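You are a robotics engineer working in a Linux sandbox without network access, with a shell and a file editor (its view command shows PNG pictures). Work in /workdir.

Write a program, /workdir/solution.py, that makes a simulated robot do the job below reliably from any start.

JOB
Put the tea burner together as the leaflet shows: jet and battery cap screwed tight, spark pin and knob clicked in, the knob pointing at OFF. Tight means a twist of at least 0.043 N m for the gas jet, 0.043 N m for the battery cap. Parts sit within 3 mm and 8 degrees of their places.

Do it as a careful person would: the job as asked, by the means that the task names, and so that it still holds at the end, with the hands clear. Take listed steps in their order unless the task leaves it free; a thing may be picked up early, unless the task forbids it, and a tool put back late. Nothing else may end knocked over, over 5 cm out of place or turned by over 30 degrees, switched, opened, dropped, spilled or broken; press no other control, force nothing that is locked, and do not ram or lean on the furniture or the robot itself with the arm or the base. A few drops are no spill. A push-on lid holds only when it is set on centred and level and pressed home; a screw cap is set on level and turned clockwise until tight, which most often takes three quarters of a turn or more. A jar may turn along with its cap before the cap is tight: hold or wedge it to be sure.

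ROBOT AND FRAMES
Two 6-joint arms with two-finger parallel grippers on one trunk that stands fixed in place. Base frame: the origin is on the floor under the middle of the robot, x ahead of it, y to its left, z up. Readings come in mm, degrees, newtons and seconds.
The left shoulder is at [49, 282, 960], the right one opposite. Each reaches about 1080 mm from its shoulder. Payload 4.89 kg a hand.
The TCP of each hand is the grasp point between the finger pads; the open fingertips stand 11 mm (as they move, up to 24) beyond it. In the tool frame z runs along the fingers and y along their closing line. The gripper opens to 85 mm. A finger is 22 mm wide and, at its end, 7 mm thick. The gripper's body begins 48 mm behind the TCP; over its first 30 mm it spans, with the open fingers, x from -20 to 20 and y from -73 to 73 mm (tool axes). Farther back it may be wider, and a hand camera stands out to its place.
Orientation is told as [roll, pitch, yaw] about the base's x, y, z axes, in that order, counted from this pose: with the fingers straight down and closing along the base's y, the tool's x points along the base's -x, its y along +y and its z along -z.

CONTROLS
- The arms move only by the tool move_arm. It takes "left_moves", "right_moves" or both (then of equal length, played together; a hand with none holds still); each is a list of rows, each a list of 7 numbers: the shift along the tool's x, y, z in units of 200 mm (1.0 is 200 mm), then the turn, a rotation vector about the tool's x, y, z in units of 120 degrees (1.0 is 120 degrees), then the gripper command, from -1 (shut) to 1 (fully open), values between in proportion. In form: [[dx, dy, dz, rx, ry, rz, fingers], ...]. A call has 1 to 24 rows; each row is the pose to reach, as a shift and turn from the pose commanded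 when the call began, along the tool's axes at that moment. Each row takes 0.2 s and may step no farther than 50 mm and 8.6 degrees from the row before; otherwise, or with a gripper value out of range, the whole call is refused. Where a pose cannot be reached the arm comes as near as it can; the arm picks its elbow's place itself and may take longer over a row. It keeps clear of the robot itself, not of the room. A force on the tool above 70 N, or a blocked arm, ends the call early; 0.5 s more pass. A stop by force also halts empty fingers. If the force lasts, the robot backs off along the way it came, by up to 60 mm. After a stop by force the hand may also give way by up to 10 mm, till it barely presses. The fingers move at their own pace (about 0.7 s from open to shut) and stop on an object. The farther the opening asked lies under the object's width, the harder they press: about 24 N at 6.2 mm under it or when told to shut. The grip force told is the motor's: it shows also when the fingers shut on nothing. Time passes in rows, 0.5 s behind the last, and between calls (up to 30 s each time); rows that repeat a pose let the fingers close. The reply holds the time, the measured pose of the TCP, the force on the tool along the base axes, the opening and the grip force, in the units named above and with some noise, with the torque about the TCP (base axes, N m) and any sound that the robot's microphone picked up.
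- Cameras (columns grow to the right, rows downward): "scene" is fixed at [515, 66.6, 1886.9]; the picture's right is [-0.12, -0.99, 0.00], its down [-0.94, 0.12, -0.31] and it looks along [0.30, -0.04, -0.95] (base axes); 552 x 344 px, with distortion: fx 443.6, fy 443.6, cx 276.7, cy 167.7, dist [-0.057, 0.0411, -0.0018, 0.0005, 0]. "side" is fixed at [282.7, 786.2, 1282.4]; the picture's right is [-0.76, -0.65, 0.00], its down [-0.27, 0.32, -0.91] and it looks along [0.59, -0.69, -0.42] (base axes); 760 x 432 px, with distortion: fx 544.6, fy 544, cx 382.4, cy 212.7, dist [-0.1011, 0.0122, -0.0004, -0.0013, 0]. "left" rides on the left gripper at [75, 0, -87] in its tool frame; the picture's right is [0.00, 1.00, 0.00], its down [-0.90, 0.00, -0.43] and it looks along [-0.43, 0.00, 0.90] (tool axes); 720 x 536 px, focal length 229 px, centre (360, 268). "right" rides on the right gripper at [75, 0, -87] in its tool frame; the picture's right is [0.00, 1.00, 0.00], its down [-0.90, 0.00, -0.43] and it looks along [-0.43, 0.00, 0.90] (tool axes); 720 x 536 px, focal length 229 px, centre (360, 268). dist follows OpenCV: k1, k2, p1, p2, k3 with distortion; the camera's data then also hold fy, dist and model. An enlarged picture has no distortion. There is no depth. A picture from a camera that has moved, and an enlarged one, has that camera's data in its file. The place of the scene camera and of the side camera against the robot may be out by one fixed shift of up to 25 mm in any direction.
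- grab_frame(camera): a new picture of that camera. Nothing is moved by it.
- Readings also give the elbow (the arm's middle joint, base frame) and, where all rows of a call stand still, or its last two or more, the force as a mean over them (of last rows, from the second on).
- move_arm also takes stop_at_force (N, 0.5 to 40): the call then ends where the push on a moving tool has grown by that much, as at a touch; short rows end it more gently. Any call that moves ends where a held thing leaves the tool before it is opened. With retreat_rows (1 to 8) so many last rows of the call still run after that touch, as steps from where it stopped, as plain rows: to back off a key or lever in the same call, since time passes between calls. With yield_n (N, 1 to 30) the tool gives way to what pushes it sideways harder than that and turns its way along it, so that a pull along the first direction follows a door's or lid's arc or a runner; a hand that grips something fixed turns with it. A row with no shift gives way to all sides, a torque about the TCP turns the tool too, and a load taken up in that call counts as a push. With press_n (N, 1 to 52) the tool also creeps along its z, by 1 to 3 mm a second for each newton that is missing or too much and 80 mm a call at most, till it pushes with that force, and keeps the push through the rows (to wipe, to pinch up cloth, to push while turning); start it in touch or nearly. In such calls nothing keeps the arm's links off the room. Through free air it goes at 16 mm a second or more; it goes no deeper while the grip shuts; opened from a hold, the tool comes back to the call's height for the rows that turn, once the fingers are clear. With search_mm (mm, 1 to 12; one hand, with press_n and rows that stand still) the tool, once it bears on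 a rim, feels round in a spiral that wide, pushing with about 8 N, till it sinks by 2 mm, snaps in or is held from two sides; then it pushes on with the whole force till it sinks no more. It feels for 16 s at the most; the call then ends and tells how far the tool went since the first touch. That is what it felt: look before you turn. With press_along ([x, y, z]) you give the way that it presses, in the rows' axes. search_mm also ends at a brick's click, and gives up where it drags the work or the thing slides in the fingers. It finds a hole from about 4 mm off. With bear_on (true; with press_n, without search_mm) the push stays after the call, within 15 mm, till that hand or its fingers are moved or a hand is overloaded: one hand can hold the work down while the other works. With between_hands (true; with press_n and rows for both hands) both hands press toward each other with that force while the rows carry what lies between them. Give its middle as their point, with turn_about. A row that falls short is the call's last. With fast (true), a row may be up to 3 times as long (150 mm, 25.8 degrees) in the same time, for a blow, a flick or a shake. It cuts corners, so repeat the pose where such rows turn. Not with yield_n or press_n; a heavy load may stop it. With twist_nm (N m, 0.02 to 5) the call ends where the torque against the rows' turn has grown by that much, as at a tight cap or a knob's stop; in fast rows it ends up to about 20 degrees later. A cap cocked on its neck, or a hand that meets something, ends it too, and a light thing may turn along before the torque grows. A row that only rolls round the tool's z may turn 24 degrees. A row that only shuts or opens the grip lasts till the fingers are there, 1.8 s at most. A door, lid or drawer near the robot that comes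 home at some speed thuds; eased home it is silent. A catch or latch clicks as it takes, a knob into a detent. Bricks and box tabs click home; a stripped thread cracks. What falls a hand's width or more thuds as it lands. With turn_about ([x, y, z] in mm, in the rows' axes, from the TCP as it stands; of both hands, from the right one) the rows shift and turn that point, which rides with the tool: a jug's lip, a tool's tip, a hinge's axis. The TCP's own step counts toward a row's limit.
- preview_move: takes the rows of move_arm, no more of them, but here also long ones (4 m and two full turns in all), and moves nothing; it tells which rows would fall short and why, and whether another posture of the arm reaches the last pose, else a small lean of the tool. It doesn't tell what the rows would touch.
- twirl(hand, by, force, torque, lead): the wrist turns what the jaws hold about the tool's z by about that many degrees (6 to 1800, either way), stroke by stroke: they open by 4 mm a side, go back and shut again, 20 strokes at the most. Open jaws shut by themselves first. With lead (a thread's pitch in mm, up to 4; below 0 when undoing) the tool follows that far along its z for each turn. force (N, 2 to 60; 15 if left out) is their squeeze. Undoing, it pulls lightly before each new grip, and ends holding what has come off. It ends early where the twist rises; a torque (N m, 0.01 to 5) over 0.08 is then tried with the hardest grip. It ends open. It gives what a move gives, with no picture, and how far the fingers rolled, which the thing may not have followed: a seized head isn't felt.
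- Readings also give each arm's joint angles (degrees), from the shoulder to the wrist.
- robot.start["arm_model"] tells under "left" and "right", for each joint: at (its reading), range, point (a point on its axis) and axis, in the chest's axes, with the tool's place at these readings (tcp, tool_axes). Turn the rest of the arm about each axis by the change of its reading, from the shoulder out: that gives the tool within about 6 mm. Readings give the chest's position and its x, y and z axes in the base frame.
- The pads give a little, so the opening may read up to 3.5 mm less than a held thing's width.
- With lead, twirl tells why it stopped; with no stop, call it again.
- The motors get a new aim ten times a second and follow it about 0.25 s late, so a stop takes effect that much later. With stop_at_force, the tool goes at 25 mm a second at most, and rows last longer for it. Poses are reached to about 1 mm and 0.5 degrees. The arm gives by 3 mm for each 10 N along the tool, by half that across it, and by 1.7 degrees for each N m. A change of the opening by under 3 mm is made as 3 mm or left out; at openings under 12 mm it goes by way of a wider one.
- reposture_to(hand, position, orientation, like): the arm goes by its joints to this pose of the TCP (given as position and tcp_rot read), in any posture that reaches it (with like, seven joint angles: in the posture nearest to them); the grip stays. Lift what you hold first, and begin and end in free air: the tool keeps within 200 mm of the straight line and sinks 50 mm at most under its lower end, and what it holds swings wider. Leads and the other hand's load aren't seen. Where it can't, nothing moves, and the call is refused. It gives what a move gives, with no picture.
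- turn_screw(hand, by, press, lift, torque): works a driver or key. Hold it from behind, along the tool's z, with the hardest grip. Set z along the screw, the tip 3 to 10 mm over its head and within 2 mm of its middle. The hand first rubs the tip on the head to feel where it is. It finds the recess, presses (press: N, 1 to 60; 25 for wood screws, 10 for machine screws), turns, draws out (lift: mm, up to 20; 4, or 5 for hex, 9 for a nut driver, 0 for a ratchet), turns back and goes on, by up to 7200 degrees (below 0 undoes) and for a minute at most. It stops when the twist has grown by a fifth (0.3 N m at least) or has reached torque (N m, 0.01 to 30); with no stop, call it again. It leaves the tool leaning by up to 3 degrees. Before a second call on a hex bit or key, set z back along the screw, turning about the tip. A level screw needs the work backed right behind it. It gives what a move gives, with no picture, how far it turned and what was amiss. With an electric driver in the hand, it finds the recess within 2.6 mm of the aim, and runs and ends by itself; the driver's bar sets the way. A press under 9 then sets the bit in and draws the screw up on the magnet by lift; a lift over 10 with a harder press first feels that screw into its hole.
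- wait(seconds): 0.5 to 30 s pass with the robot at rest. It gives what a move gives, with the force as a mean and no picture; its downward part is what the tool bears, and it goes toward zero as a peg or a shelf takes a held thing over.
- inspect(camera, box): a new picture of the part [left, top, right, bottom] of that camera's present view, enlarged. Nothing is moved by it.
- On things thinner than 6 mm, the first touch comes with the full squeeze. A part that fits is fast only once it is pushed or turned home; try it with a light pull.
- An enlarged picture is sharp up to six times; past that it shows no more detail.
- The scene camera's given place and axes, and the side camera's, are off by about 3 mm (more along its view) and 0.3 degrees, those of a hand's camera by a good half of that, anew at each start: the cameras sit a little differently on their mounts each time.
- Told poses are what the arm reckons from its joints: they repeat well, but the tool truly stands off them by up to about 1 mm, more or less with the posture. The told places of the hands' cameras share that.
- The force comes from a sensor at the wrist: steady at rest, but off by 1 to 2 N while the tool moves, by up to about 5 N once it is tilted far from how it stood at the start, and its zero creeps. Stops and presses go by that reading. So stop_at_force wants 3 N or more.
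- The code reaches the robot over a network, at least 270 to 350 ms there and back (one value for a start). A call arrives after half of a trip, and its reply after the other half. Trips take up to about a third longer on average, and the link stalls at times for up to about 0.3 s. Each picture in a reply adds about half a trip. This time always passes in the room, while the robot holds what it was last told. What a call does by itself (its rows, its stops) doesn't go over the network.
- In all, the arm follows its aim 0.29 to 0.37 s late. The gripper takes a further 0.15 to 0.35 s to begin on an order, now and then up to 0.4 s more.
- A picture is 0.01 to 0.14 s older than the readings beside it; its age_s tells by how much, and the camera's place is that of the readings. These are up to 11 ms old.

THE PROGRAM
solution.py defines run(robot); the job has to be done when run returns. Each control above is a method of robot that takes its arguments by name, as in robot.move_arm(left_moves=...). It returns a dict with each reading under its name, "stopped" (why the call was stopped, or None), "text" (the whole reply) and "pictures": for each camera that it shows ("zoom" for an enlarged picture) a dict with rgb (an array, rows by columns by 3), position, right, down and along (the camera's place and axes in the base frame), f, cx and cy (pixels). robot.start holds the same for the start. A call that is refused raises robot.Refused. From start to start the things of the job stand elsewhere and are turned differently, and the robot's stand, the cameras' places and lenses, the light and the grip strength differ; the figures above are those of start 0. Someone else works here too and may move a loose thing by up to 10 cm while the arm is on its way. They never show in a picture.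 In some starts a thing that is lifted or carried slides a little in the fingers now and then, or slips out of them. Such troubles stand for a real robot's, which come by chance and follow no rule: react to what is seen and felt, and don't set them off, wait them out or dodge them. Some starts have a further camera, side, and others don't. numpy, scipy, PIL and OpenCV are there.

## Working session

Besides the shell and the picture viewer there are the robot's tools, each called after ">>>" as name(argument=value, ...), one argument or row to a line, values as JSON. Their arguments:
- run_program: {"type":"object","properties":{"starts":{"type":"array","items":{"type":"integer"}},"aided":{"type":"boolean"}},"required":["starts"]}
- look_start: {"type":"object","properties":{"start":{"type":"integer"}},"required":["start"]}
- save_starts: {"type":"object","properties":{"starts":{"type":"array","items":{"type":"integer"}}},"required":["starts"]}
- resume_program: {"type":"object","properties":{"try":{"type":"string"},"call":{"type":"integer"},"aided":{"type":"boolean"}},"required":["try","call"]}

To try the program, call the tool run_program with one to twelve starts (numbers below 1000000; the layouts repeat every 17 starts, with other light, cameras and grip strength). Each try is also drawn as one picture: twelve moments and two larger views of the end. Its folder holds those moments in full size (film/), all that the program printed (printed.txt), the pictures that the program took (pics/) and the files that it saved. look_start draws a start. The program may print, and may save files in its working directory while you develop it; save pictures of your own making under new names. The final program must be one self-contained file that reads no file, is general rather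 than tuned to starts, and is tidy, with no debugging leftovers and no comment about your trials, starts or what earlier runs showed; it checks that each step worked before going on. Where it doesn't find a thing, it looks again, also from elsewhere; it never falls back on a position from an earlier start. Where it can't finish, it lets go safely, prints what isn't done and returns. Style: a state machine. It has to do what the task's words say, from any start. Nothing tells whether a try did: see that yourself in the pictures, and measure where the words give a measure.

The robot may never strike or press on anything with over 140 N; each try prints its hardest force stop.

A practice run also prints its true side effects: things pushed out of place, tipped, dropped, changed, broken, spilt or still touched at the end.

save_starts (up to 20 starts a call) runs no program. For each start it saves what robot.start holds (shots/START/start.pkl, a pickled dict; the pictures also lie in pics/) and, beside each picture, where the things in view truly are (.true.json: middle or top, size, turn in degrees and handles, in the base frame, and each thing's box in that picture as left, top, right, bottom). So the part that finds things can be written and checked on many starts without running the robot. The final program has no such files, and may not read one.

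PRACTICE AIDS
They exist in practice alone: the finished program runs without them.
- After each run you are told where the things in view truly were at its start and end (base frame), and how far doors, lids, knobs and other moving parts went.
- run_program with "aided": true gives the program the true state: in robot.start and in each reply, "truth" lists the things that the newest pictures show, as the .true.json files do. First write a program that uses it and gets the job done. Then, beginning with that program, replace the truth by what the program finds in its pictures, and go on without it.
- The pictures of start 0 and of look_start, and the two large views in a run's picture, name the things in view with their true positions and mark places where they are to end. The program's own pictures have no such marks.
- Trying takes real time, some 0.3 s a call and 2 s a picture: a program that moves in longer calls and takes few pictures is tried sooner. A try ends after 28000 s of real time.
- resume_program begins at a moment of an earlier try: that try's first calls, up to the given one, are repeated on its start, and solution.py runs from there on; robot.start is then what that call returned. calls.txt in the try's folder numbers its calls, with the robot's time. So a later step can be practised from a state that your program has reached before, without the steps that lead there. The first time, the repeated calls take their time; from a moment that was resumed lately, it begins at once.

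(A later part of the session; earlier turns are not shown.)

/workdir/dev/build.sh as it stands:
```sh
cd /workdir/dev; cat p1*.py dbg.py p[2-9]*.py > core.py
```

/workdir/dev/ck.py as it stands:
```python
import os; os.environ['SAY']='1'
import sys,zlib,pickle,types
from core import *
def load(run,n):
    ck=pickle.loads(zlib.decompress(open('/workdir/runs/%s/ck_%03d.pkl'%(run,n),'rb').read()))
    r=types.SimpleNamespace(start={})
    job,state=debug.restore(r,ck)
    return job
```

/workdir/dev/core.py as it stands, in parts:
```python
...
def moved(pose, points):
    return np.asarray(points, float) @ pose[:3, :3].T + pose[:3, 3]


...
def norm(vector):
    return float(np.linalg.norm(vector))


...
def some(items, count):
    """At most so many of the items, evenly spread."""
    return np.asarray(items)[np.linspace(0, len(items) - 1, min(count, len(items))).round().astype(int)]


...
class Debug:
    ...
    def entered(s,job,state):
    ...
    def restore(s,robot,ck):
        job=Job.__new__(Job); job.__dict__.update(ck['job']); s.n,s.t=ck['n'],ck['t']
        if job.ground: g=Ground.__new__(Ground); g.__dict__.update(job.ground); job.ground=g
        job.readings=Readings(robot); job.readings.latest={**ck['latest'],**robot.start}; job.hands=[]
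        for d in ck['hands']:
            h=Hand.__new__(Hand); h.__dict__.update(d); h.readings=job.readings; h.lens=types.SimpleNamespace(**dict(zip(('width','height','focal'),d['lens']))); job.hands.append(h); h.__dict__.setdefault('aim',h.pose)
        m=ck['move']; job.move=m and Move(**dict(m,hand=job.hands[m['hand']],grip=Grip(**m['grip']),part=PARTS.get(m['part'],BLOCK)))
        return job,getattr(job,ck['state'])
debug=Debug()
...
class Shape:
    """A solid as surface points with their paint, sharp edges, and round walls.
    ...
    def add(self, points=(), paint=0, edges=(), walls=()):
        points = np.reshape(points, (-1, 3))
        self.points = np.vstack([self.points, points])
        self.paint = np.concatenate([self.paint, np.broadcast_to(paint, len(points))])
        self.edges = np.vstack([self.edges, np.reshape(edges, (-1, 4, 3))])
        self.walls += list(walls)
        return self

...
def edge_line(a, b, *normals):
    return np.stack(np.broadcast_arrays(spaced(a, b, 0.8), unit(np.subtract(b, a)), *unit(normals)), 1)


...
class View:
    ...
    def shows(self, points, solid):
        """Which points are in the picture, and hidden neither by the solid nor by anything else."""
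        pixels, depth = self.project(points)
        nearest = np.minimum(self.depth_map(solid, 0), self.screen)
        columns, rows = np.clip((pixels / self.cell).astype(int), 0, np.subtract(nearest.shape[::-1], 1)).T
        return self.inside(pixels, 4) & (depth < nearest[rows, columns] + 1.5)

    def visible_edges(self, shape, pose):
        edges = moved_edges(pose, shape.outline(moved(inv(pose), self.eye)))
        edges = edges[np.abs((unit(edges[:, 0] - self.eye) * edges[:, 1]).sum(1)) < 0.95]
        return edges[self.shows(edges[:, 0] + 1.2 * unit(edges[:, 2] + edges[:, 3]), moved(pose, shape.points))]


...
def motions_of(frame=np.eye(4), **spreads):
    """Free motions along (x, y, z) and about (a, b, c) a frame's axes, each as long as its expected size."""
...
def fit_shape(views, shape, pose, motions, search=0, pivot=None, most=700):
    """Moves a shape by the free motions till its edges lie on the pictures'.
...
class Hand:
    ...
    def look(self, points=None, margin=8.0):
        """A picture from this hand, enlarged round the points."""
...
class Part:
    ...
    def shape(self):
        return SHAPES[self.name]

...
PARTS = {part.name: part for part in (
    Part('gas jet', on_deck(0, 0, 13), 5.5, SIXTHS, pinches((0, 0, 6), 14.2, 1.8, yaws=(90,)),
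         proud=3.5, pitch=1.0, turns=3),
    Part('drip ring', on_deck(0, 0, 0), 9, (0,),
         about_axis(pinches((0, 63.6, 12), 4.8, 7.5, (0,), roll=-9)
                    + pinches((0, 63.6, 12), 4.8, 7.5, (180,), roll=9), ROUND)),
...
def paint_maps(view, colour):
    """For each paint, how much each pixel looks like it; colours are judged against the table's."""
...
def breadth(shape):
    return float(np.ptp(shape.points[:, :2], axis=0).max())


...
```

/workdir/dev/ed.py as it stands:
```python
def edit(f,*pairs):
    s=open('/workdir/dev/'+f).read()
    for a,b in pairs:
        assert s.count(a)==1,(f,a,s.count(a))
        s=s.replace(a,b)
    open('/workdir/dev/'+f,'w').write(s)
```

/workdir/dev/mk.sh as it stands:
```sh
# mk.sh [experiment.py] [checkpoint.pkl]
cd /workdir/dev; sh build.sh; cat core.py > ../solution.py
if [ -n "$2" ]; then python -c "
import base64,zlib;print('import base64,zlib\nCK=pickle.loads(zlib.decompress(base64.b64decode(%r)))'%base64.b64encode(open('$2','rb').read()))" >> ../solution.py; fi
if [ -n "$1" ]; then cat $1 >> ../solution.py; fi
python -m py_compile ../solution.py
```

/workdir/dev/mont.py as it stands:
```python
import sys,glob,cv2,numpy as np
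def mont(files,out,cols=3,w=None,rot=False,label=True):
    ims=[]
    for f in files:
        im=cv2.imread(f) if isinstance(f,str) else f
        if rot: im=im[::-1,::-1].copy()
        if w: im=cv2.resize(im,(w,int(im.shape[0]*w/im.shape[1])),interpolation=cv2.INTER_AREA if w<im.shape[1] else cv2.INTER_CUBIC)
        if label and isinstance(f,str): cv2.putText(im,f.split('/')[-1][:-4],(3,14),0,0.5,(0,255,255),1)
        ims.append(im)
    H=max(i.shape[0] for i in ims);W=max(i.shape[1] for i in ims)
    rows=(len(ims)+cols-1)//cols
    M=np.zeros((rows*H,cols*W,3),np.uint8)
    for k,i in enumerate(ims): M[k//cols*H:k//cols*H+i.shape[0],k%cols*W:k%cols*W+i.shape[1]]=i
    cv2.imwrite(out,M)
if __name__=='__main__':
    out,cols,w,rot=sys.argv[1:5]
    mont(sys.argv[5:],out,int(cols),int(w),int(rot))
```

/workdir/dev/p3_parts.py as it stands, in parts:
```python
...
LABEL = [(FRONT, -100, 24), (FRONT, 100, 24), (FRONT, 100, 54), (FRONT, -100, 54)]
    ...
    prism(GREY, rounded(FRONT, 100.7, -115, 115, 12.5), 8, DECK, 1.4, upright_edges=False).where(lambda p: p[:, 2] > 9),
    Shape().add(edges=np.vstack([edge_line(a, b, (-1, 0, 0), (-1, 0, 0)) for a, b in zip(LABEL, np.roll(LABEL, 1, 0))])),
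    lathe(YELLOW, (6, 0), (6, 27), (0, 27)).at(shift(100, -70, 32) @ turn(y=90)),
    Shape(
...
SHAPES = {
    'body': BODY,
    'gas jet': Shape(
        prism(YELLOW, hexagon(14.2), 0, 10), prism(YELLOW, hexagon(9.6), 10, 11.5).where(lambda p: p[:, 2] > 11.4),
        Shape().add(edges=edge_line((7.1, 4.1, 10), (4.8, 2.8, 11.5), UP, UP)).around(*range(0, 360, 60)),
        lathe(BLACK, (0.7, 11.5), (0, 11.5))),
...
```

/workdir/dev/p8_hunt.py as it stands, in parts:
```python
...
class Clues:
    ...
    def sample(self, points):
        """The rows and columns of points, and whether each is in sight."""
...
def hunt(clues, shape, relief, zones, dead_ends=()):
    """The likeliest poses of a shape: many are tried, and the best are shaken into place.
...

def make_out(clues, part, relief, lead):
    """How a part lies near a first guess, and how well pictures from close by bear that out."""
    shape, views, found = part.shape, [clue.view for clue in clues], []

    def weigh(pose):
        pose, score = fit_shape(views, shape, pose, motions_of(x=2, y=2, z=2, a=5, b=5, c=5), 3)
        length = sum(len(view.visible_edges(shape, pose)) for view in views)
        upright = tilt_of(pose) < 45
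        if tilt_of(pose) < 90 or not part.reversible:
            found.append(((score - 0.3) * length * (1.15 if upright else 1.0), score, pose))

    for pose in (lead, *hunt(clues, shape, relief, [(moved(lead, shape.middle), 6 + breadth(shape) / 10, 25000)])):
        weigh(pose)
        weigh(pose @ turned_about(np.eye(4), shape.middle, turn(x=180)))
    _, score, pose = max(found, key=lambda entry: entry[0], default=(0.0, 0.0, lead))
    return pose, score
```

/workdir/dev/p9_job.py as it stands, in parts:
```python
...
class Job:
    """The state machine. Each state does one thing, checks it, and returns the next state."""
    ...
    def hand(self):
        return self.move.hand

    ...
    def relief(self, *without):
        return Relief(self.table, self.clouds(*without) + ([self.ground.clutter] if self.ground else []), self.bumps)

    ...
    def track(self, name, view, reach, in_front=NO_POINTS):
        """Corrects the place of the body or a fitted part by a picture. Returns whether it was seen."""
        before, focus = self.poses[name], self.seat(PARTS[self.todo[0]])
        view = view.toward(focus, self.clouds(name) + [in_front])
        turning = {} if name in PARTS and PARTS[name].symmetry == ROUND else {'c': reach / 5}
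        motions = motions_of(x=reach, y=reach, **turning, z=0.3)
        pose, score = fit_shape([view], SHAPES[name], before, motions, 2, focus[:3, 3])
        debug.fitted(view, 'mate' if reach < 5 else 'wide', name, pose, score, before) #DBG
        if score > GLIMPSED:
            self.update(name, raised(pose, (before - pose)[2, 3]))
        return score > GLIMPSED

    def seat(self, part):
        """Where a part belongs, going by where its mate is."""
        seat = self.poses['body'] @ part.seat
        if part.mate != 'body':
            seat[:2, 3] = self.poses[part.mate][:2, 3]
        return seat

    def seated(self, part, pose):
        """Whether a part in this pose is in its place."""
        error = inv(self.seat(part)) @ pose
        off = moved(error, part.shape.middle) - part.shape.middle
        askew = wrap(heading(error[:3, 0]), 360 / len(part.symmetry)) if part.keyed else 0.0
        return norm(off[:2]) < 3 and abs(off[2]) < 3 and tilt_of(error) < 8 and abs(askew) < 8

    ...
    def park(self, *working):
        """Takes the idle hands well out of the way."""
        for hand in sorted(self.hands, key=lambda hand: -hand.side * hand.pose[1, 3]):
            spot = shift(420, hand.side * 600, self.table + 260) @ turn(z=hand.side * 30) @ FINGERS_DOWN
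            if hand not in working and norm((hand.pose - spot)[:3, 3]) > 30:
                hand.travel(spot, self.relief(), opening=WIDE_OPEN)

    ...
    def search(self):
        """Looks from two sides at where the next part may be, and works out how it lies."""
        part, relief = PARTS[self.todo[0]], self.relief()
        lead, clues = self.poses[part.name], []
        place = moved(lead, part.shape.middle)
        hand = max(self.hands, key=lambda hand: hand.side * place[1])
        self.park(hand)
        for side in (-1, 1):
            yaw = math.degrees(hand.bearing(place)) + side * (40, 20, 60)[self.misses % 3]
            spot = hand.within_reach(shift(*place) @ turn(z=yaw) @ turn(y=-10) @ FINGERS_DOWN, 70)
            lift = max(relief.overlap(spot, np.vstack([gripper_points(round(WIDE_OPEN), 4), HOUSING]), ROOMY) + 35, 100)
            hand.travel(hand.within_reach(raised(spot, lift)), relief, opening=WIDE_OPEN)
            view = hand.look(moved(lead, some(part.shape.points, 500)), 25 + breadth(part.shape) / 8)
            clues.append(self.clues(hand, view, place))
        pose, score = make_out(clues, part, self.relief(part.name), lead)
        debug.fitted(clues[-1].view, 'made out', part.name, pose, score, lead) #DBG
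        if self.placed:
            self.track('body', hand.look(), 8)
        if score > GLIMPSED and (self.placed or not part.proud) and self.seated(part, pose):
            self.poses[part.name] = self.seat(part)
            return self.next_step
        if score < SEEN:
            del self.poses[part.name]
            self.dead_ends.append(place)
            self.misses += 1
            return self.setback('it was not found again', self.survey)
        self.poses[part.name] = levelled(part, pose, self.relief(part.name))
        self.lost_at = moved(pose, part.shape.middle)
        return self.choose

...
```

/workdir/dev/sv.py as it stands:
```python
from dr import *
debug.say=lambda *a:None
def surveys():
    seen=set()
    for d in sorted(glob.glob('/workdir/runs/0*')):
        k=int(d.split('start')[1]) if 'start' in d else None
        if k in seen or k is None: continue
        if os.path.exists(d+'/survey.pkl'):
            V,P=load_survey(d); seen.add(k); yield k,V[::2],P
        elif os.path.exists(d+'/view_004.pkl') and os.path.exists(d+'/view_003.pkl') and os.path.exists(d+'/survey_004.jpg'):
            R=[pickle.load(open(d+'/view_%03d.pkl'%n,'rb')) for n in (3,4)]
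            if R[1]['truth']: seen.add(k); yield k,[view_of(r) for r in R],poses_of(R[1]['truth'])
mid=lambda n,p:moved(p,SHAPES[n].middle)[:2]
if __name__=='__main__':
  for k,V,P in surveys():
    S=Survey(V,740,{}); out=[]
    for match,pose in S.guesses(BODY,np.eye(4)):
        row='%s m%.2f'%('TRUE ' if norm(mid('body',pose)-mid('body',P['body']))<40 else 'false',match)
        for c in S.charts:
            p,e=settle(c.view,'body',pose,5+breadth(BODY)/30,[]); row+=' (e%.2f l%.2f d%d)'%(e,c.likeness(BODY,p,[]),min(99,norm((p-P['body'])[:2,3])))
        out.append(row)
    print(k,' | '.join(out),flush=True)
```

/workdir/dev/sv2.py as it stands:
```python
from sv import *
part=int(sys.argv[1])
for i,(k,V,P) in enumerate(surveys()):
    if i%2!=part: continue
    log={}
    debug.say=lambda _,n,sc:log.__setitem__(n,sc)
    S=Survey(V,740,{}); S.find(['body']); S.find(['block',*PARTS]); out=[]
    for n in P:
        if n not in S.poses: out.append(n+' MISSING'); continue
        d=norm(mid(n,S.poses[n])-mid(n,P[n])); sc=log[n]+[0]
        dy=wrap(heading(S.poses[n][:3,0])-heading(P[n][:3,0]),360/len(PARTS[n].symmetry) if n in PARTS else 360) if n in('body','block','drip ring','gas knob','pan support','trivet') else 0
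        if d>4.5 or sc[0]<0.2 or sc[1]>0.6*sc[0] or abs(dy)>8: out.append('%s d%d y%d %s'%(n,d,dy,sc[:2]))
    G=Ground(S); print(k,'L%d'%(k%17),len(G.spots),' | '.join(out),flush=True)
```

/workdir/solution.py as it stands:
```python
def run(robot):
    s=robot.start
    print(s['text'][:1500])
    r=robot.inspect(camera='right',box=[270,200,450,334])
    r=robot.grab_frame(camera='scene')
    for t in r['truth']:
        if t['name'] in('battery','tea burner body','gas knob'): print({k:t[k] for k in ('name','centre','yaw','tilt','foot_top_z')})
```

```bash
cd /workdir/dev; python - <<'P'
from ed import edit
edit('p3_parts.py',("""    Shape().add(edges=np.vstack([edge_line(a, b, (-1, 0, 0), (-1, 0, 0)) for a, b in zip(LABEL, np.roll(LABEL, 1, 0))])),
""","""    *[Shape().add(edges=edge_line(a, b, (-1, 0, 0), (-1, 0, 0))) for a, b in zip(LABEL, np.roll(LABEL, 1, 0))],
"""))
edit('p9_job.py',("""        pose, score = fit_shape([view], SHAPES[name], before, motions, 2, focus[:3, 3])
""","""        fits = [fit_shape([view], SHAPES[name], before, motions, search, focus[:3, 3]) for search in (2, 3)]
        pose, score = max(fits, key=lambda fit: fit[1])
"""),("""        if self.placed:
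            self.track('body', hand.look(), 8)
""","""        if norm((pose - self.seat(part))[:2, 3]) < 30:
            self.track('body', hand.look(), 8)
"""))
P
awk 'length>120' p3*.py; sh build.sh; python u7.py 2>&1 | grep -v "^  0" | cut -c1-200 | tail -16; ls ../runs/033_start201/ck_* | tail -22 | xargs -n1 basename | tr '\n' ' '; grep -n "==" ../runs/033_start201/log.txt | tail -22 | cut -c1-60 | tr '\n' ';'; sed -n '302,399p' ../runs/032_start201/calls.txt | awk '{printf "%s:%s ",$1,substr($4,1,4)}'
```

```text
267 [747.7 -113.9 900.9 | yaw -163.8 tilt 179.8] [747.7 -113.7 834.5 | yaw 16.2 tilt 0.2]
  firm [748.1 -112.8 834.2 | yaw 16.2 tilt 1.5] 0.8429288171159027 
  slid [749.3 -112.4 830.7 | yaw 16.2 tilt 1.3] 0.8660987154429652
  body [880.0 -175.2 739.8 | yaw 1.2 tilt 0.0] 0.7057188520984702 [745.6 -113.1 781.8 | yaw 1.2 tilt 0.0]
  body [880.2 -175.0 740.0 | yaw 1.4 tilt 0.0] 0.7645525076922732 [745.7 -113.3 782.0 | yaw 1.4 tilt 0.0]
274 [753.0 -111.9 896.9 | yaw -163.3 tilt 178.9] [752.4 -112.9 830.5 | yaw 16.7 tilt 1.1]
  firm [755.8 -112.4 830.5 | yaw 16.8 tilt 1.9] 0.8860368303550222 
  slid [756.2 -112.3 829.5 | yaw 16.7 tilt 1.6] 0.8810066620735447
  body [880.0 -175.1 739.9 | yaw 1.2 tilt 0.0] 0.6686997365970532 [745.7 -112.9 781.9 | yaw 1.2 tilt 0.0]
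  body [881.0 -174.0 740.1 | yaw 1.8 tilt 0.0] 0.7079897368718122 [746.0 -113.2 782.1 | yaw 1.8 tilt 0.0]
281 [752.8 -113.6 896.8 | yaw -179.4 tilt 178.1] [750.6 -113.1 830.5 | yaw 0.6 tilt 1.9]
  firm [754.0 -113.0 830.6 | yaw 0.5 tilt 3.6] 0.5343799671842328 
  slid [753.1 -113.0 831.9 | yaw 0.6 tilt 2.3] 0.8806141704353556
  body [880.0 -175.0 739.8 | yaw 1.3 tilt 0.0] 0.6351115963585252 [745.6 -113.0 781.8 | yaw 1.3 tilt 0.0]
  body [881.0 -175.0 739.9 | yaw 1.3 tilt 0.0] 0.8222804478903726 [746.6 -113.0 781.9 | yaw 1.3 tilt 0.0]
ck_216.pkl ck_219.pkl ck_220.pkl ck_222.pkl ck_223.pkl ck_224.pkl ck_226.pkl ck_228.pkl ck_229.pkl ck_231.pkl ck_233.pkl ck_235.pkl ck_236.pkl ck_238.pkl ck_240.pkl ck_242.pkl ck_243.pkl ck_245.pkl ck_247.pkl ck_262.pkl ck_264.pkl ck_265.pkl 421:222 447.0 == check;423:223 447.0 == next_step;424:223 447.0 == choose;427:224 447.0 == approach;430:226 451.4 == pick;433:228 456.3 == carry;435:229 459.1 == sight;440:231 459.1 == lower;444:233 467.0 == release;447:235 470.0 == check;449:236 470.0 == next_step;450:236 470.0 == choose;454:238 474.6 == approach;457:240 479.0 == pick;460:242 484.4 == carry;462:243 490.0 == sight;467:245 490.0 == lower;471:247 495.0 == screw;493:262 542.2 == release;496:264 545.2 == check;498:265 545.2 == next_step;499:265 545.2 == finish;302:move 303:move 304:insp 305:move 306:insp 307:move 308:prev 309:move 310:insp 311:move 312:move 313:move 314:move 315:move 316:move 317:insp 318:insp 319:move 320:move 321:insp 322:move 323:insp 324:prev 325:move 326:insp 327:move 328:move 329:move 330:move 331:move 332:move 333:insp 334:insp 335:move 336:move 337:insp 338:move 339:insp 340:move 341:prev 342:move 343:insp 344:move 345:move 346:move 347:move 348:move 349:move 350:insp 351:insp 352:move 353:move 354:insp 355:move 356:insp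 357:move 358:prev 359:move 360:insp 361:move 362:move 363:move 364:move 365:move 366:move 367:move 368:insp 369:insp 370:move 371:move 372:insp 373:move 374:insp 375:move 376:move 377:insp 378:insp 379:move 380:move 381:insp 382:move 383:insp 384:move 385:move 386:insp 387:insp 388:move 389:move 390:insp 391:move 392:insp 393:move 394:prev 395:move 396:insp 397:move 398:move 399:move 
```

```bash
cd /workdir/dev; (OMP_NUM_THREADS=1 timeout 560 python sv2.py 0 > /tmp/sv0.txt & OMP_NUM_THREADS=1 timeout 560 python sv2.py 1 > /tmp/sv1.txt; wait); cat /tmp/sv0.txt /tmp/sv1.txt | cut -c1-150
```

```text
102 L0 1232 
104 L2 1335 burner cup d4 y0 [0.32, 0] | trivet d1 y0 [0.19, 0] | knob collar d5 y0 [0.6, 0]
106 L4 1264 
12 L12 1376 gas knob d1 y-143 [0.28, 0]
16 L16 1264 gas jet d1 y0 [0.35, 0.26]
17 L0 1247 
19 L2 1402 
21 L4 1265 
23 L6 1362 spark pin d4 y0 [0.3, 0.0]
25 L8 1419 
27 L10 1375 trivet d1 y0 [0.14, 0.01]
28 L11 1376 battery d0 y0 [0.14, 0]
30 L13 1429 
33 L16 1266 
42 L8 1430 spark pin d4 y0 [0.34, 0]
44 L10 1398 trivet d1 y0 [0.14, 0.01] | gas knob d0 y178 [0.37, 0.18]
35 L1 1324 battery d1 y0 [0.11, 0.01] | gas knob d2 y-10 [0.24, 0.03]
38 L4 1265 battery d1 y0 [0.16, 0]
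46 L12 1429 
55 L4 1266 
63 L12 1429 gas knob d4 y11 [0.35, 0.18]
62 L11 1390 battery d1 y0 [0.13, 0]
39 L5 1240 gas knob d0 y8 [0.37, 0.16]
50 L16 1267 
201 L14 1326 
103 L1 1266 battery MISSING
105 L3 1232 
107 L5 1233 gas knob d2 y8 [0.36, 0.14]
13 L13 1451 gas knob d4 y-7 [0.31, 0.09]
2 L2 1389 
18 L1 1326 battery d1 y0 [0.14, 0.0]
20 L3 1246 battery d0 y0 [0.17, 0]
22 L5 1239 gas knob d1 y8 [0.48, 0.18]
24 L7 1270 gas knob d0 y-177 [0.22, 0] | block d1 y0 [0.16, 0]
26 L9 1437 
31 L14 1327 
29 L12 1430 trivet d0 y0 [0.15, 0]
32 L15 1367 
34 L0 1247 
43 L9 1420 
48 L14 1309 gas knob d3 y6 [0.33, 0.2]
36 L2 1410 
40 L6 1397 block d2 y0 [0.18, 0]
53 L2 1405 
57 L6 1396 
59 L8 1408 
65 L14 1314 gas knob d6 y1 [0.26, 0.03]
49 L15 1399 gas knob d4 y-8 [0.31, 0.16]
51 L0 1247 
208 L4 1264 
```

```bash
cd /workdir/dev; grep -n "==" ../runs/033_start201/log.txt | sed -n '/20[0-9] /,$p' | head -3; python - <<'P'
from ck import *
for n in (208,209,210,212,216,223):
    try: j=load('033_start201',n); print(n,j.todo,j.held is not None)
    except Exception as e: print(n,'x')
P
ls ../runs/033_start201/ck_2[01]*
cat > x10.py <<'P'
def run(robot):
    job,state=debug.restore(robot,CK)
    for h in job.hands: h.aim=h.pose
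    job.held=None; job.poses.pop('battery',None); job.lost_at=job.seat(PARTS['battery'])[:3,3]; job.move=None
    state=job.survey
    while state:
        debug.entered(job,state); state=state()
    print('done',job.done[-1:],debug.sb)
P
```

```text
379:200 395.5 == pick
382:202 403.4 == carry
384:203 407.2 == lower
208 x
209 ['gas knob', 'battery', 'battery cap'] False
210 x
212 x
216 ['gas knob', 'battery', 'battery cap'] True
223 ['gas knob', 'battery', 'battery cap'] False
../runs/033_start201/ck_200.pkl
../runs/033_start201/ck_202.pkl
../runs/033_start201/ck_203.pkl
../runs/033_start201/ck_205.pkl
../runs/033_start201/ck_207.pkl
../runs/033_start201/ck_209.pkl
../runs/033_start201/ck_211.pkl
../runs/033_start201/ck_213.pkl
../runs/033_start201/ck_214.pkl
../runs/033_start201/ck_216.pkl
../runs/033_start201/ck_219.pkl
```

```bash
cd /workdir/dev; python - <<'P'
from ck import *
for n in (224,226):
    j=load('033_start201',n); print(n,j.todo,j.held is not None)
P
sh mk.sh x10.py ../runs/033_start201/ck_224.pkl
```

```text
224 ['battery', 'battery cap'] False
226 ['battery', 'battery cap'] False
```

>>> resume_program(
  try="032_start201",
  call=366,
)

```text
start 201: the program ran to its end; ended at 1570 s after 162 calls; force stops 0; side effects: none; picture: runs/036_start201/film.png
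truly, at the start (base frame, mm): tea burner body middle [859.0, -174.0, 785.0], turned -89.0 degrees; drip ring middle [1018.0, -501.0, 748.0], turned -138.0 degrees; burner cup middle [816.0, -350.0, 756.0], turned -134.0 degrees; flame ring middle [692.0, -495.0, 748.0], turned -143.0 degrees; burner cap middle [829.0, -445.0, 746.0], turned -94.0 degrees; pan support middle [927.0, 235.0, 772.0], turned -82.0 degrees; tea pan trivet middle [697.0, 191.0, 750.0], turned -93.0 degrees; knob collar middle [794.0, -564.0, 744.0], turned -28.0 degrees; battery middle [681.0, -25.0, 765.0], turned 43.0 degrees; gas jet middle [692.0, -424.0, 746.0], turned 103.0 degrees; spark pin middle [852.0, 57.0, 745.0], turned 158.0 degrees; gas knob middle [984.0, -13.0, 753.0], turned 41.0 degrees; battery cap middle [871.0, -10.0, 752.0], turned -176.0 degrees; parts block middle [799.0, 79.0, 751.0], turned -106.0 degrees
truly, at the end (base frame, mm): tea burner body middle [820.0, -119.0, 785.0], turned -109.0 degrees; drip ring middle [841.0, -127.0, 818.0], turned -108.0 degrees; burner cup middle [840.0, -127.0, 830.0], turned -92.0 degrees; flame ring middle [841.0, -127.0, 848.0], turned -95.0 degrees; burner cap middle [841.0, -126.0, 856.0], turned -97.0 degrees; pan support middle [840.0, -126.0, 842.0], turned -110.0 degrees; tea pan trivet middle [841.0, -126.0, 877.0], turned 160.0 degrees; knob collar middle [695.0, -138.0, 814.0], turned -32.0 degrees; battery middle [737.0, -21.0, 807.0], turned 54.0 degrees; gas knob middle [695.0, -139.0, 832.0], turned -110.0 degrees; battery cap middle [875.0, 3.0, 752.0], turned -176.0 degrees
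Stopped at the battery: no grip on it is free. Not done: battery, battery cap.
done ['gas knob'] ['240 battery: the fingers did ', '258 battery: the fingers did ', '276 battery: the fingers did ', '295 battery: slipped out of t', '306 battery: not found again', '315 battery: not found again', '324 battery: no grip on is fr', '333 battery: no grip on is fr', '342 battery: no grip on is fr', '351 battery: not found again', '365 battery: the fingers did ', '376 battery: no grip on is fr', '385 battery: no grip on is fr']
```

```bash
cd /workdir/dev; python lg.py 036_start201 224 300 -q | cut -c1-210 | head -70
```

```text
236 PLAN battery 36.20 left VIA w 14.19 30.19 pick [740.4 -63.4 851.4 y -120.1 t 126.0] spare 77 roll -62 place [681.5 205.0 768.9 y 165.0 t 135.0] spare 409 roll 7
240 SETBACK battery the fingers did not close on it -> let_go
254 PLAN battery 57.10 left VIA w 14.19 30.19 pick [733.7 -71.3 853.0 y 156.7 t 180.0] spare 81 roll -3 place [699.9 200.0 782.8 y 165.0 t 180.0] spare 250 roll 7
258 SETBACK battery the fingers did not close on it -> let_go
272 PLAN battery 39.90 left VIA w 16.76 32.76 pick [722.8 -64.3 852.9 y 149.4 t 135.0] spare 251 roll 3 place [700.0 219.7 765.6 y -90.0 t 135.0] spare 289 roll -76
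276 SETBACK battery the fingers did not close on it -> let_go
290 PLAN battery 57.60 left VIA w 14.20 30.20 pick [733.6 -68.9 851.4 y 166.3 t 180.0] spare 83 roll -12 place [699.9 200.0 782.9 y 165.0 t 180.0] spare 250 roll 7
295 SETBACK battery it slipped out of the fingers -> let_go
```

```bash
cd /workdir/dev; grep -v "^ *[0-9]* *[0-9.]*      *>" ../runs/036_start201/log.txt | sed -n 1,40p | cut -c1-230; ls ../runs/036_start201/*.jpg | head -8
```

```text
224 447.0 == survey
228 951.1     body [0.21, 0.12]
228 951.1     body [0.21, 0.12]
228 951.1     block [0.56, 0.51]
228 951.1     battery cap [0.47, 0.44, 0.05, 0.01]
228 951.1     battery []
228 951.1     battery []
228 951.1     battery []
228 951.1 SURVEY body [859.0, -153.0] gas jet [859.0, -153.0] drip ring [859.0, -153.0] spark pin [895.0, -158.0] burner cup [859.0, -154.0] flame ring [859.0, -154.0] burner cap [859.0, -154.0] pan support [860.0, -154.0] trivet 
228 951.1 LEAD battery [733.6 -87.3 866.7 | yaw 5.2 tilt 156.5]
228 951.1 == search
233 973.6 MADE OUT battery [728.6 -83.8 855.7 | yaw 62.6 tilt 151.1] 0.48 moved [-5.0, 3.5, -11.0] turn [-7.4, -30.5, 48.6]
234 973.6 WIDE body [858.9 -152.6 740.0 | yaw -7.5 tilt 0.0] 0.76 moved [-0.3, 0.7, 0.6] turn [0.0, 0.0, 0.0]
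234 973.6 == choose
236 987.2     preview every row is in reach
236 987.2 PLAN battery 36.20 left VIA w 14.19 30.19 pick [740.4 -63.4 851.4 | yaw -120.1 tilt 126.0] spare 77 roll -62 place [681.5 205.0 768.9 | yaw 165.0 tilt 135.0] spare 409 roll 7
236 987.2 == approach
238 991.0 SEEN battery [727.7 -84.0 855.7 | yaw 62.6 tilt 151.1] 0.48 moved [-0.9, -0.2, 0.0] turn [0.0, 0.0, 0.0]
238 991.0 == pick
240 996.1 SETBACK battery the fingers did not close on it -> let_go
240 996.1 == let_go
242 999.0 == survey
246 1004.4     body [0.23, 0.2]
246 1004.4     body [0.23, 0.2]
246 1004.4     block [0.52, 0.5]
246 1004.4     battery cap [0.44, 0.39, 0.04, 0.02]
246 1004.4     battery [0.03]
246 1004.4     battery [0.03]
246 1004.4     battery [0.03]
246 1004.4 SURVEY body [858.0, -154.0] gas jet [859.0, -153.0] drip ring [859.0, -153.0] spark pin [895.0, -157.0] burner cup [859.0, -153.0] flame ring [859.0, -154.0] burner cap [859.0, -154.0] pan support [859.0, -153.0] trivet
246 1004.4 LEAD battery [731.4 -86.9 869.1 | yaw 55.8 tilt 156.9]
246 1004.4 == search
251 1028.7 MADE OUT battery [723.3 -66.8 856.5 | yaw -38.4 tilt 152.9] 0.43 moved [-8.1, 20.1, -12.6] turn [0.7, -4.6, -94.1]
252 1028.7 WIDE body [859.3 -152.2 739.7 | yaw -7.4 tilt 0.0] 0.79 moved [0.4, 0.4, 0.4] turn [0.0, 0.0, 0.0]
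252 1028.7 == choose
254 1043.1     preview every row is in reach
254 1043.1 PLAN battery 57.10 left VIA w 14.19 30.19 pick [733.7 -71.3 853.0 | yaw 156.7 tilt 180.0] spare 81 roll -3 place [699.9 200.0 782.8 | yaw 165.0 tilt 180.0] spare 250 roll 7
254 1043.1 == approach
256 1046.9 SEEN battery [721.9 -64.1 856.5 | yaw -38.4 tilt 152.9] 0.91 moved [-1.4, 2.7, 0.0] turn [-0.0, -0.0, 0.0]
256 1046.9 == pick
../runs/036_start201/fit_233.jpg
../runs/036_start201/fit_234.jpg
../runs/036_start201/fit_238.jpg
../runs/036_start201/fit_251.jpg
../runs/036_start201/fit_252.jpg
../runs/036_start201/fit_256.jpg
../runs/036_start201/fit_269.jpg
../runs/036_start201/fit_270.jpg
```

```bash
cd /workdir/dev; R=../runs/036_start201; python mont.py /tmp/m.png 2 760 0 $R/fit_233.jpg $R/fit_238.jpg $R/fit_251.jpg $R/fit_256.jpg
```

```text
(no output)
```

View /tmp/m.png

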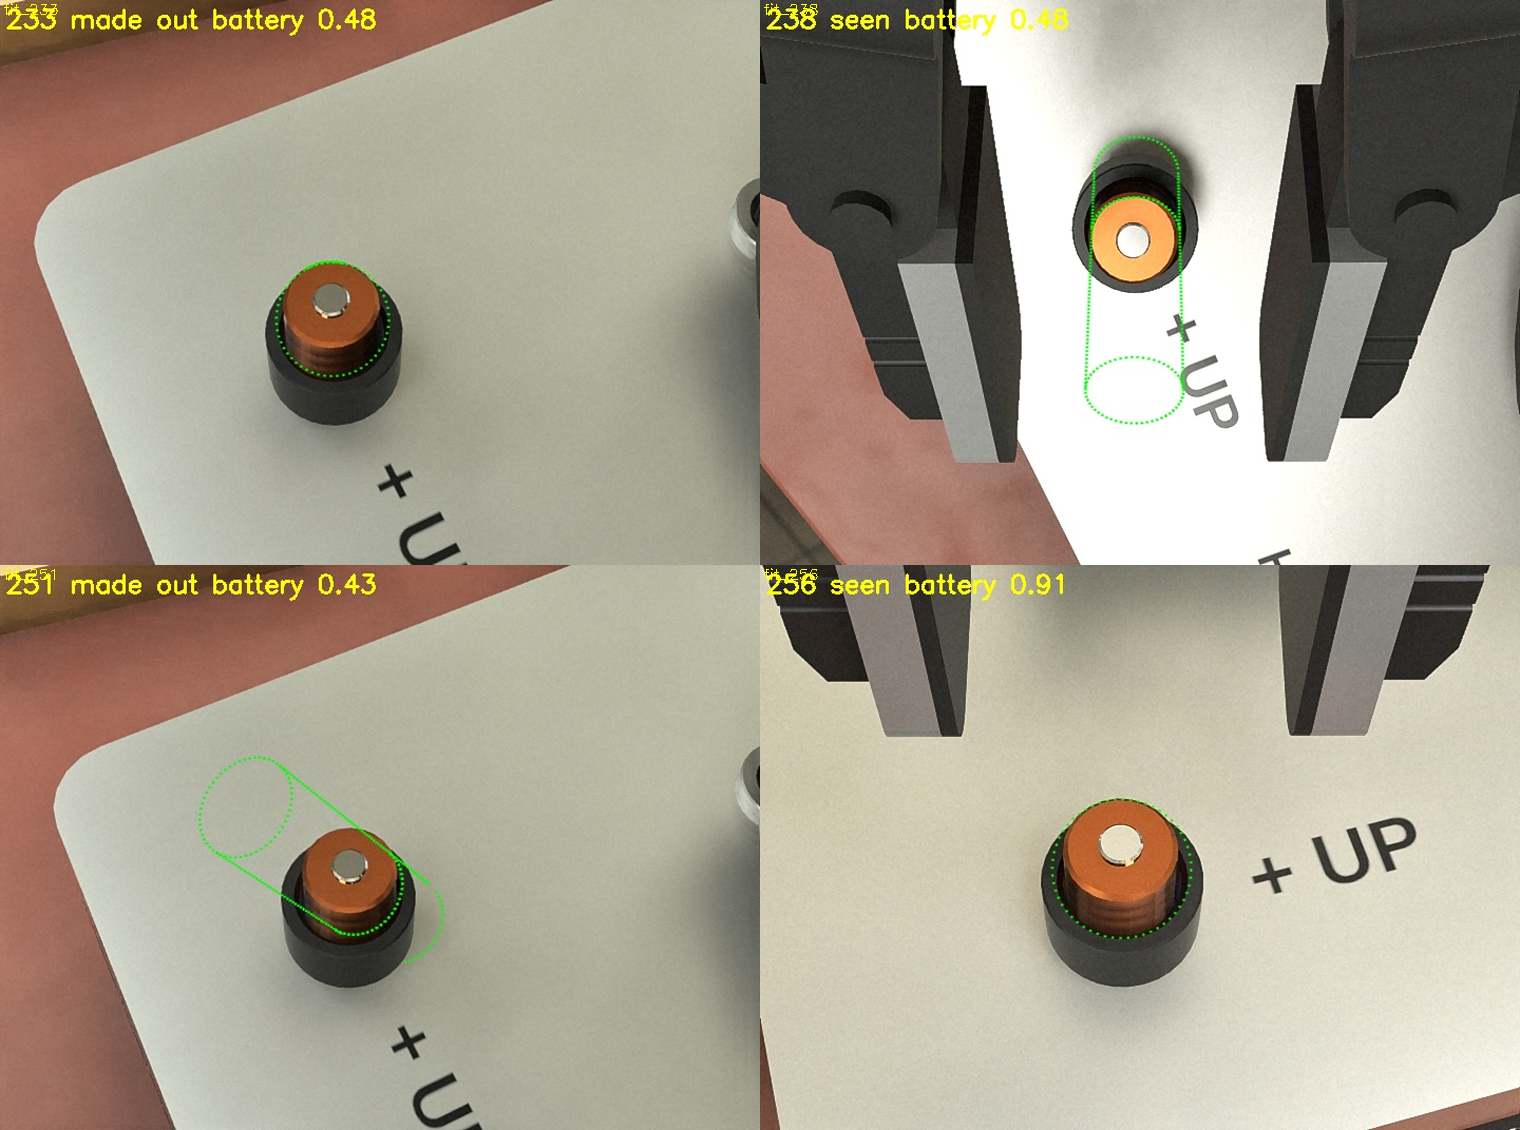

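```bash
cd /workdir/dev; python - <<'P'
from ed import edit
edit('p8_hunt.py',('''def make_out(clues, part, relief, lead):
    """How a part lies near a first guess, and how well pictures from close by bear that out."""
''','''def make_out(clues, part, relief, lead, *guesses):
    """How a part lies near a lead or other guesses, and how well pictures from close by bear that out."""
'''),("""    for pose in (lead, *hunt(clues, shape, relief, [(moved(lead, shape.middle), 6 + breadth(shape) / 10, 25000)])):
""","""    zone = moved(lead, shape.middle), 6 + breadth(shape) / 10, 25000
    for pose in (lead, *guesses, *hunt(clues, shape, relief, [zone])):
"""))
edit('p9_job.py',("""        hand = max(self.hands, key=lambda hand: hand.side * place[1])
        self.park(hand)
""","""        by_seat = norm(place[:2] - self.seat(part)[:2, 3]) < 30
        hand = max(self.hands, key=lambda hand: hand.side * place[1])
        self.park(hand)
"""),("""            view = hand.look(moved(lead, some(part.shape.points, 500)), 25 + breadth(part.shape) / 8)
""","""            if by_seat and not clues:
                self.track('body', hand.look(), 8)
            view = hand.look(moved(lead, some(part.shape.points, 500)), 25 + breadth(part.shape) / 8)
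"""),("""make_out(clues, part, self.relief(part.name), lead)
""","""make_out(clues, part, self.relief(part.name), lead, *[self.seat(part)] * by_seat)
"""),("""        if norm((pose - self.seat(part))[:2, 3]) < 30:
            self.track('body', hand.look(), 8)
""",""))
P
grep -n "make_out" *.py | grep -v "^core\|^final"
cat > x11.py <<'P'
def probe(job,tag):
    global make_out
    part=PARTS[job.todo[0]]; keep=dict(job.poses); st=(job.lost_at,job.misses,list(job.dead_ends),list(job.setbacks)); orig=make_out; R={}
    def spy(clues,part,relief,lead,*g):
        seat=job.seat(part); views=[c.view for c in clues]
        p,s=fit_shape(views,part.shape,seat,motions_of(x=2,y=2,z=2,a=5,b=5,c=5),3)
        R['seat']=(s,job.seated(part,p),sum(len(v.visible_edges(part.shape,p)) for v in views))
        k=np.random.default_rng(0).choice(len(part.shape.points),400); 
        P=moved(p,part.shape.points); tot=got=0
        for c in clues:
            seen=c.view.shows(P,P); rows,cols,_=c.sample(P[seen]); raw=paint_maps(c.view,job.colours[max(job.hands,key=lambda h:h.side*seat[1,3]).name])
            got+=sum(raw[q][rows,cols][part.shape.paint[seen]==q].sum() for q in set(part.shape.paint)); tot+=seen.sum()
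        R['paint']=got/max(tot,1)
        p,s=orig(clues,part,relief,lead,*g); R['best']=(s,job.seated(part,p)); return p,s
    make_out=spy
    job.poses[part.name]=job.seat(part); job.search(); make_out=orig
    body=job.poses['body']; job.poses=keep; job.lost_at,job.misses,job.dead_ends,job.setbacks=st
    return '%s %.2f%s L%d p%.2f best %.2f%s'%(tag,R['seat'][0],'S' if R['seat'][1] else '-',R['seat'][2],R['paint'],R['best'][0],'S' if R['best'][1] else '-')
def run(robot):
    job=Job(robot); state=job.survey; did=set(); line=''
    while state:
        if state.__name__=='choose' and job.todo[0] not in did:
            did.add(job.todo[0]); line=job.todo[0].split()[-1]+': '+probe(job,'empty')
        if state.__name__=='next_step': print(line,'|',probe(job,'full'))
        debug.entered(job,state); state=state()
P
sh mk.sh x11.py
```

```text
p8_hunt.py:133:def make_out(clues, part, relief, lead, *guesses):
p9_job.py:227:        pose, score = make_out(clues, part, self.relief(part.name), lead, *[self.seat(part)] * by_seat)
t18.py:13:    p,s=make_out([Clues(v,c,G,known,moved(lead,S.middle)) for v in r['V'][2:]],PARTS[name],rel,lead)
```

>>> run_program(
  starts=[201,208,22],
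)

```text
start 201: the program ran to its end; ended at 925 s after 380 calls; force stops 0; side effects: none; picture: runs/037_start201/film.png
truly, at the start (base frame, mm): tea burner body middle [859.0, -174.0, 785.0], turned -89.0 degrees; drip ring middle [1018.0, -501.0, 748.0], turned -138.0 degrees; burner cup middle [816.0, -350.0, 756.0], turned -134.0 degrees; flame ring middle [692.0, -495.0, 748.0], turned -143.0 degrees; burner cap middle [829.0, -445.0, 746.0], turned -94.0 degrees; pan support middle [927.0, 235.0, 772.0], turned -82.0 degrees; tea pan trivet middle [697.0, 191.0, 750.0], turned -93.0 degrees; knob collar middle [794.0, -564.0, 744.0], turned -28.0 degrees; battery middle [681.0, -25.0, 765.0], turned 43.0 degrees; gas jet middle [692.0, -424.0, 746.0], turned 103.0 degrees; spark pin middle [852.0, 57.0, 745.0], turned 158.0 degrees; gas knob middle [984.0, -13.0, 753.0], turned 41.0 degrees; battery cap middle [871.0, -10.0, 752.0], turned -176.0 degrees; parts block middle [799.0, 79.0, 751.0], turned -106.0 degrees
truly, at the end (base frame, mm): tea burner body middle [858.0, -174.0, 785.0], turned -89.0 degrees; drip ring middle [881.0, -174.0, 818.0], turned -89.0 degrees; burner cup middle [881.0, -174.0, 830.0], turned -73.0 degrees; flame ring middle [882.0, -175.0, 848.0], turned -127.0 degrees; burner cap middle [882.0, -175.0, 856.0], turned -78.0 degrees; pan support middle [881.0, -174.0, 842.0], turned -88.0 degrees; tea pan trivet middle [882.0, -174.0, 877.0], turned -179.0 degrees; knob collar middle [749.0, -237.0, 814.0], turned -13.0 degrees; battery middle [746.0, -112.0, 807.0], turned 45.0 degrees; gas jet middle [881.0, -174.0, 829.0], turned -104.0 degrees; gas knob middle [749.0, -237.0, 832.0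], turned -89.0 degrees; battery cap middle [746.0, -112.0, 826.0], turned 80.0 degrees
jet: empty 0.42- L371 p0.85 best 0.45- | full 0.78S L426 p0.94 best 0.78S
ring: empty 0.05S L4057 p1.00 best 0.38- | full 0.63S L4054 p0.99 best 0.63S
pin: empty 0.15S L357 p0.74 best 0.32- | full 0.63- L315 p1.00 best 0.63-
cup: empty 0.10S L1882 p0.93 best 0.35- | full 0.71S L1886 p0.94 best 0.72S
ring: empty 0.26S L1410 p0.00 best 0.38- | full 0.85S L1379 p0.92 best 0.85S
cap: empty 0.55S L450 p0.10 best 0.55S | full 0.89S L597 p0.90 best 0.89S
support: empty 0.05S L5295 p0.04 best 0.14- | full 0.52S L5569 p0.90 best 0.53S
trivet: empty 0.15S L3766 p0.65 best 0.22- | full 0.55S L3681 p0.85 best 0.55S
collar: empty 0.12S L649 p0.00 best 0.27- | full 0.86S L761 p0.79 best 0.86S
knob: empty 0.18S L739 p0.07 best 0.19- | full 0.72S L863 p0.92 best 0.73S
battery: empty 0.45S L266 p0.00 best 0.62- | full 0.89S L265 p0.71 best 0.89S
cap: empty 0.16- L653 p0.26 best 0.28- | full 0.76S L656 p0.93 best 0.76S
The tea burner is put together.

start 208: the program ran to its end; ended at 953 s after 394 calls; force stops 0; side effects: none; picture: runs/037_start208/film.png
truly, at the start (base frame, mm): tea burner body middle [876.0, -74.0, 785.0], turned -92.0 degrees; drip ring middle [974.0, -521.0, 748.0], turned 70.0 degrees; burner cup middle [956.0, -364.0, 756.0], turned 106.0 degrees; flame ring middle [744.0, -331.0, 748.0], turned 17.0 degrees; burner cap middle [854.0, -265.0, 746.0], turned -88.0 degrees; pan support middle [960.0, 335.0, 772.0], turned 55.0 degrees; tea pan trivet middle [768.0, 324.0, 750.0], turned 173.0 degrees; knob collar middle [714.0, -420.0, 744.0], turned 141.0 degrees; battery middle [744.0, 77.0, 765.0], turned 66.0 degrees; gas jet middle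 [792.0, -238.0, 746.0], turned -129.0 degrees; spark pin middle [784.0, 131.0, 745.0], turned -113.0 degrees; gas knob middle [1063.0, 151.0, 753.0], turned -48.0 degrees; battery cap middle [924.0, 152.0, 752.0], turned 8.0 degrees; parts block middle [767.0, 167.0, 751.0], turned -99.0 degrees
truly, at the end (base frame, mm): tea burner body middle [876.0, -74.0, 785.0], turned -92.0 degrees; drip ring middle [898.0, -75.0, 818.0], turned -91.0 degrees; burner cup middle [899.0, -75.0, 830.0], turned 119.0 degrees; flame ring middle [900.0, -75.0, 848.0], turned 30.0 degrees; burner cap middle [899.0, -76.0, 856.0], turned -75.0 degrees; pan support middle [899.0, -75.0, 842.0], turned -2.0 degrees; tea pan trivet middle [900.0, -76.0, 877.0], turned 178.0 degrees; knob collar middle [763.0, -130.0, 814.0], turned 170.0 degrees; battery middle [768.0, -5.0, 807.0], turned 110.0 degrees; gas jet middle [899.0, -75.0, 829.0], turned -138.0 degrees; spark pin middle [935.0, -77.0, 831.0], turned -36.0 degrees; gas knob middle [764.0, -130.0, 832.0], turned -93.0 degrees; battery cap middle [768.0, -5.0, 826.0], turned 156.0 degrees
jet: empty 0.41- L377 p0.89 best 0.41- | full 0.78S L450 p0.92 best 0.78S
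ring: empty 0.05S L4220 p1.00 best 0.03- | full 0.45S L4243 p1.00 best 0.45S
pin: empty 0.16S L358 p0.72 best 0.28- | full 0.64S L316 p1.00 best 0.65S
cup: empty 0.10S L1883 p0.92 best 0.19- | full 0.68S L1885 p0.97 best 0.68S
ring: empty 0.28S L1272 p0.00 best 0.34- | full 0.83S L1397 p0.93 best 0.83S
cap: empty 0.55S L466 p0.05 best 0.55S | full 0.82S L620 p0.90 best 0.81S
support: empty 0.05S L5621 p0.01 best 0.17- | full 0.49S L5842 p0.80 best 0.49S
trivet: empty 0.15S L3819 p0.66 best 0.22- | full 0.47S L3721 p0.88 best 0.48S
collar: empty 0.15S L784 p0.00 best 0.23- | full 0.83S L637 p0.81 best 0.83S
knob: empty 0.16S L868 p0.05 best 0.17- | full 0.70S L881 p0.88 best 0.70S
battery: empty 0.40S L260 p0.00 best 0.61- | full 0.86S L269 p0.66 best 0.86S
cap: empty 0.14- L595 p0.21 best 0.19- | full 0.70S L656 p0.89 best 0.70S
The tea burner is put together.

start 22: the program ran to its end; ended at 872 s after 381 calls; force stops 0; side effects: none; picture: runs/037_start22/film.png
truly, at the start (base frame, mm): tea burner body middle [888.0, -100.0, 785.0], turned -90.0 degrees; drip ring middle [978.0, -436.0, 748.0], turned -10.0 degrees; burner cup middle [813.0, -498.0, 756.0], turned 117.0 degrees; flame ring middle [942.0, -288.0, 748.0], turned -65.0 degrees; burner cap middle [832.0, -367.0, 746.0], turned 9.0 degrees; pan support middle [1102.0, 149.0, 772.0], turned -127.0 degrees; tea pan trivet middle [851.0, 278.0, 750.0], turned -9.0 degrees; knob collar middle [721.0, -483.0, 744.0], turned 131.0 degrees; battery middle [693.0, -7.0, 765.0], turned -22.0 degrees; gas jet middle [701.0, -249.0, 746.0], turned 133.0 degrees; spark pin middle [780.0, 66.0, 745.0], turned -101.0 degrees; gas knob middle [945.0, 87.0, 753.0], turned 78.0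 degrees; battery cap middle [900.0, 152.0, 752.0], turned 69.0 degrees; parts block middle [751.0, 95.0, 751.0], turned -71.0 degrees
truly, at the end (base frame, mm): tea burner body middle [887.0, -100.0, 785.0], turned -90.0 degrees; drip ring middle [909.0, -100.0, 818.0], turned -90.0 degrees; burner cup middle [910.0, -100.0, 830.0], turned 148.0 degrees; flame ring middle [910.0, -99.0, 848.0], turned -95.0 degrees; burner cap middle [910.0, -100.0, 856.0], turned 24.0 degrees; pan support middle [909.0, -100.0, 842.0], turned -180.0 degrees; tea pan trivet middle [910.0, -100.0, 877.0], turned 0.0 degrees; knob collar middle [776.0, -160.0, 814.0], turned 161.0 degrees; battery middle [777.0, -35.0, 807.0], turned -37.0 degrees; gas jet middle [910.0, -100.0, 829.0], turned -150.0 degrees; spark pin middle [946.0, -100.0, 831.0], turned -169.0 degrees; gas knob middle [777.0, -160.0, 832.0], turned -90.0 degrees; battery cap middle [777.0, -35.0, 826.0], turned -141.0 degrees
jet: empty 0.31S L441 p0.75 best 0.39- | full 0.48S L450 p0.90 best 0.72S
ring: empty 0.05S L4236 p1.00 best 0.12- | full 0.53S L4285 p0.98 best 0.53S
pin: empty 0.12S L312 p0.74 best 0.36- | full 0.68S L353 p0.98 best 0.69S
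cup: empty 0.12S L1876 p0.90 best 0.17- | full 0.65S L1878 p0.96 best 0.65S
ring: empty 0.29S L1348 p0.01 best 0.37- | full 0.83S L1413 p0.92 best 0.83S
cap: empty 0.52- L597 p0.09 best 0.52- | full 0.75S L634 p0.90 best 0.75S
support: empty 0.06S L5444 p0.03 best 0.14- | full 0.54S L5737 p0.83 best 0.54S
trivet: empty 0.16S L3762 p0.64 best 0.26- | full 0.57S L3737 p0.87 best 0.57S
collar: empty 0.14S L782 p0.00 best 0.25- | full 0.76S L802 p0.80 best 0.76S
knob: empty 0.20S L740 p0.05 best 0.17- | full 0.77S L871 p0.88 best 0.78S
battery: empty 0.51S L264 p0.00 best 0.51S | full 0.84S L271 p0.68 best 0.85S
cap: empty 0.16- L585 p0.19 best 0.21- | full 0.77S L656 p0.88 best 0.77S
The tea burner is put together.
```

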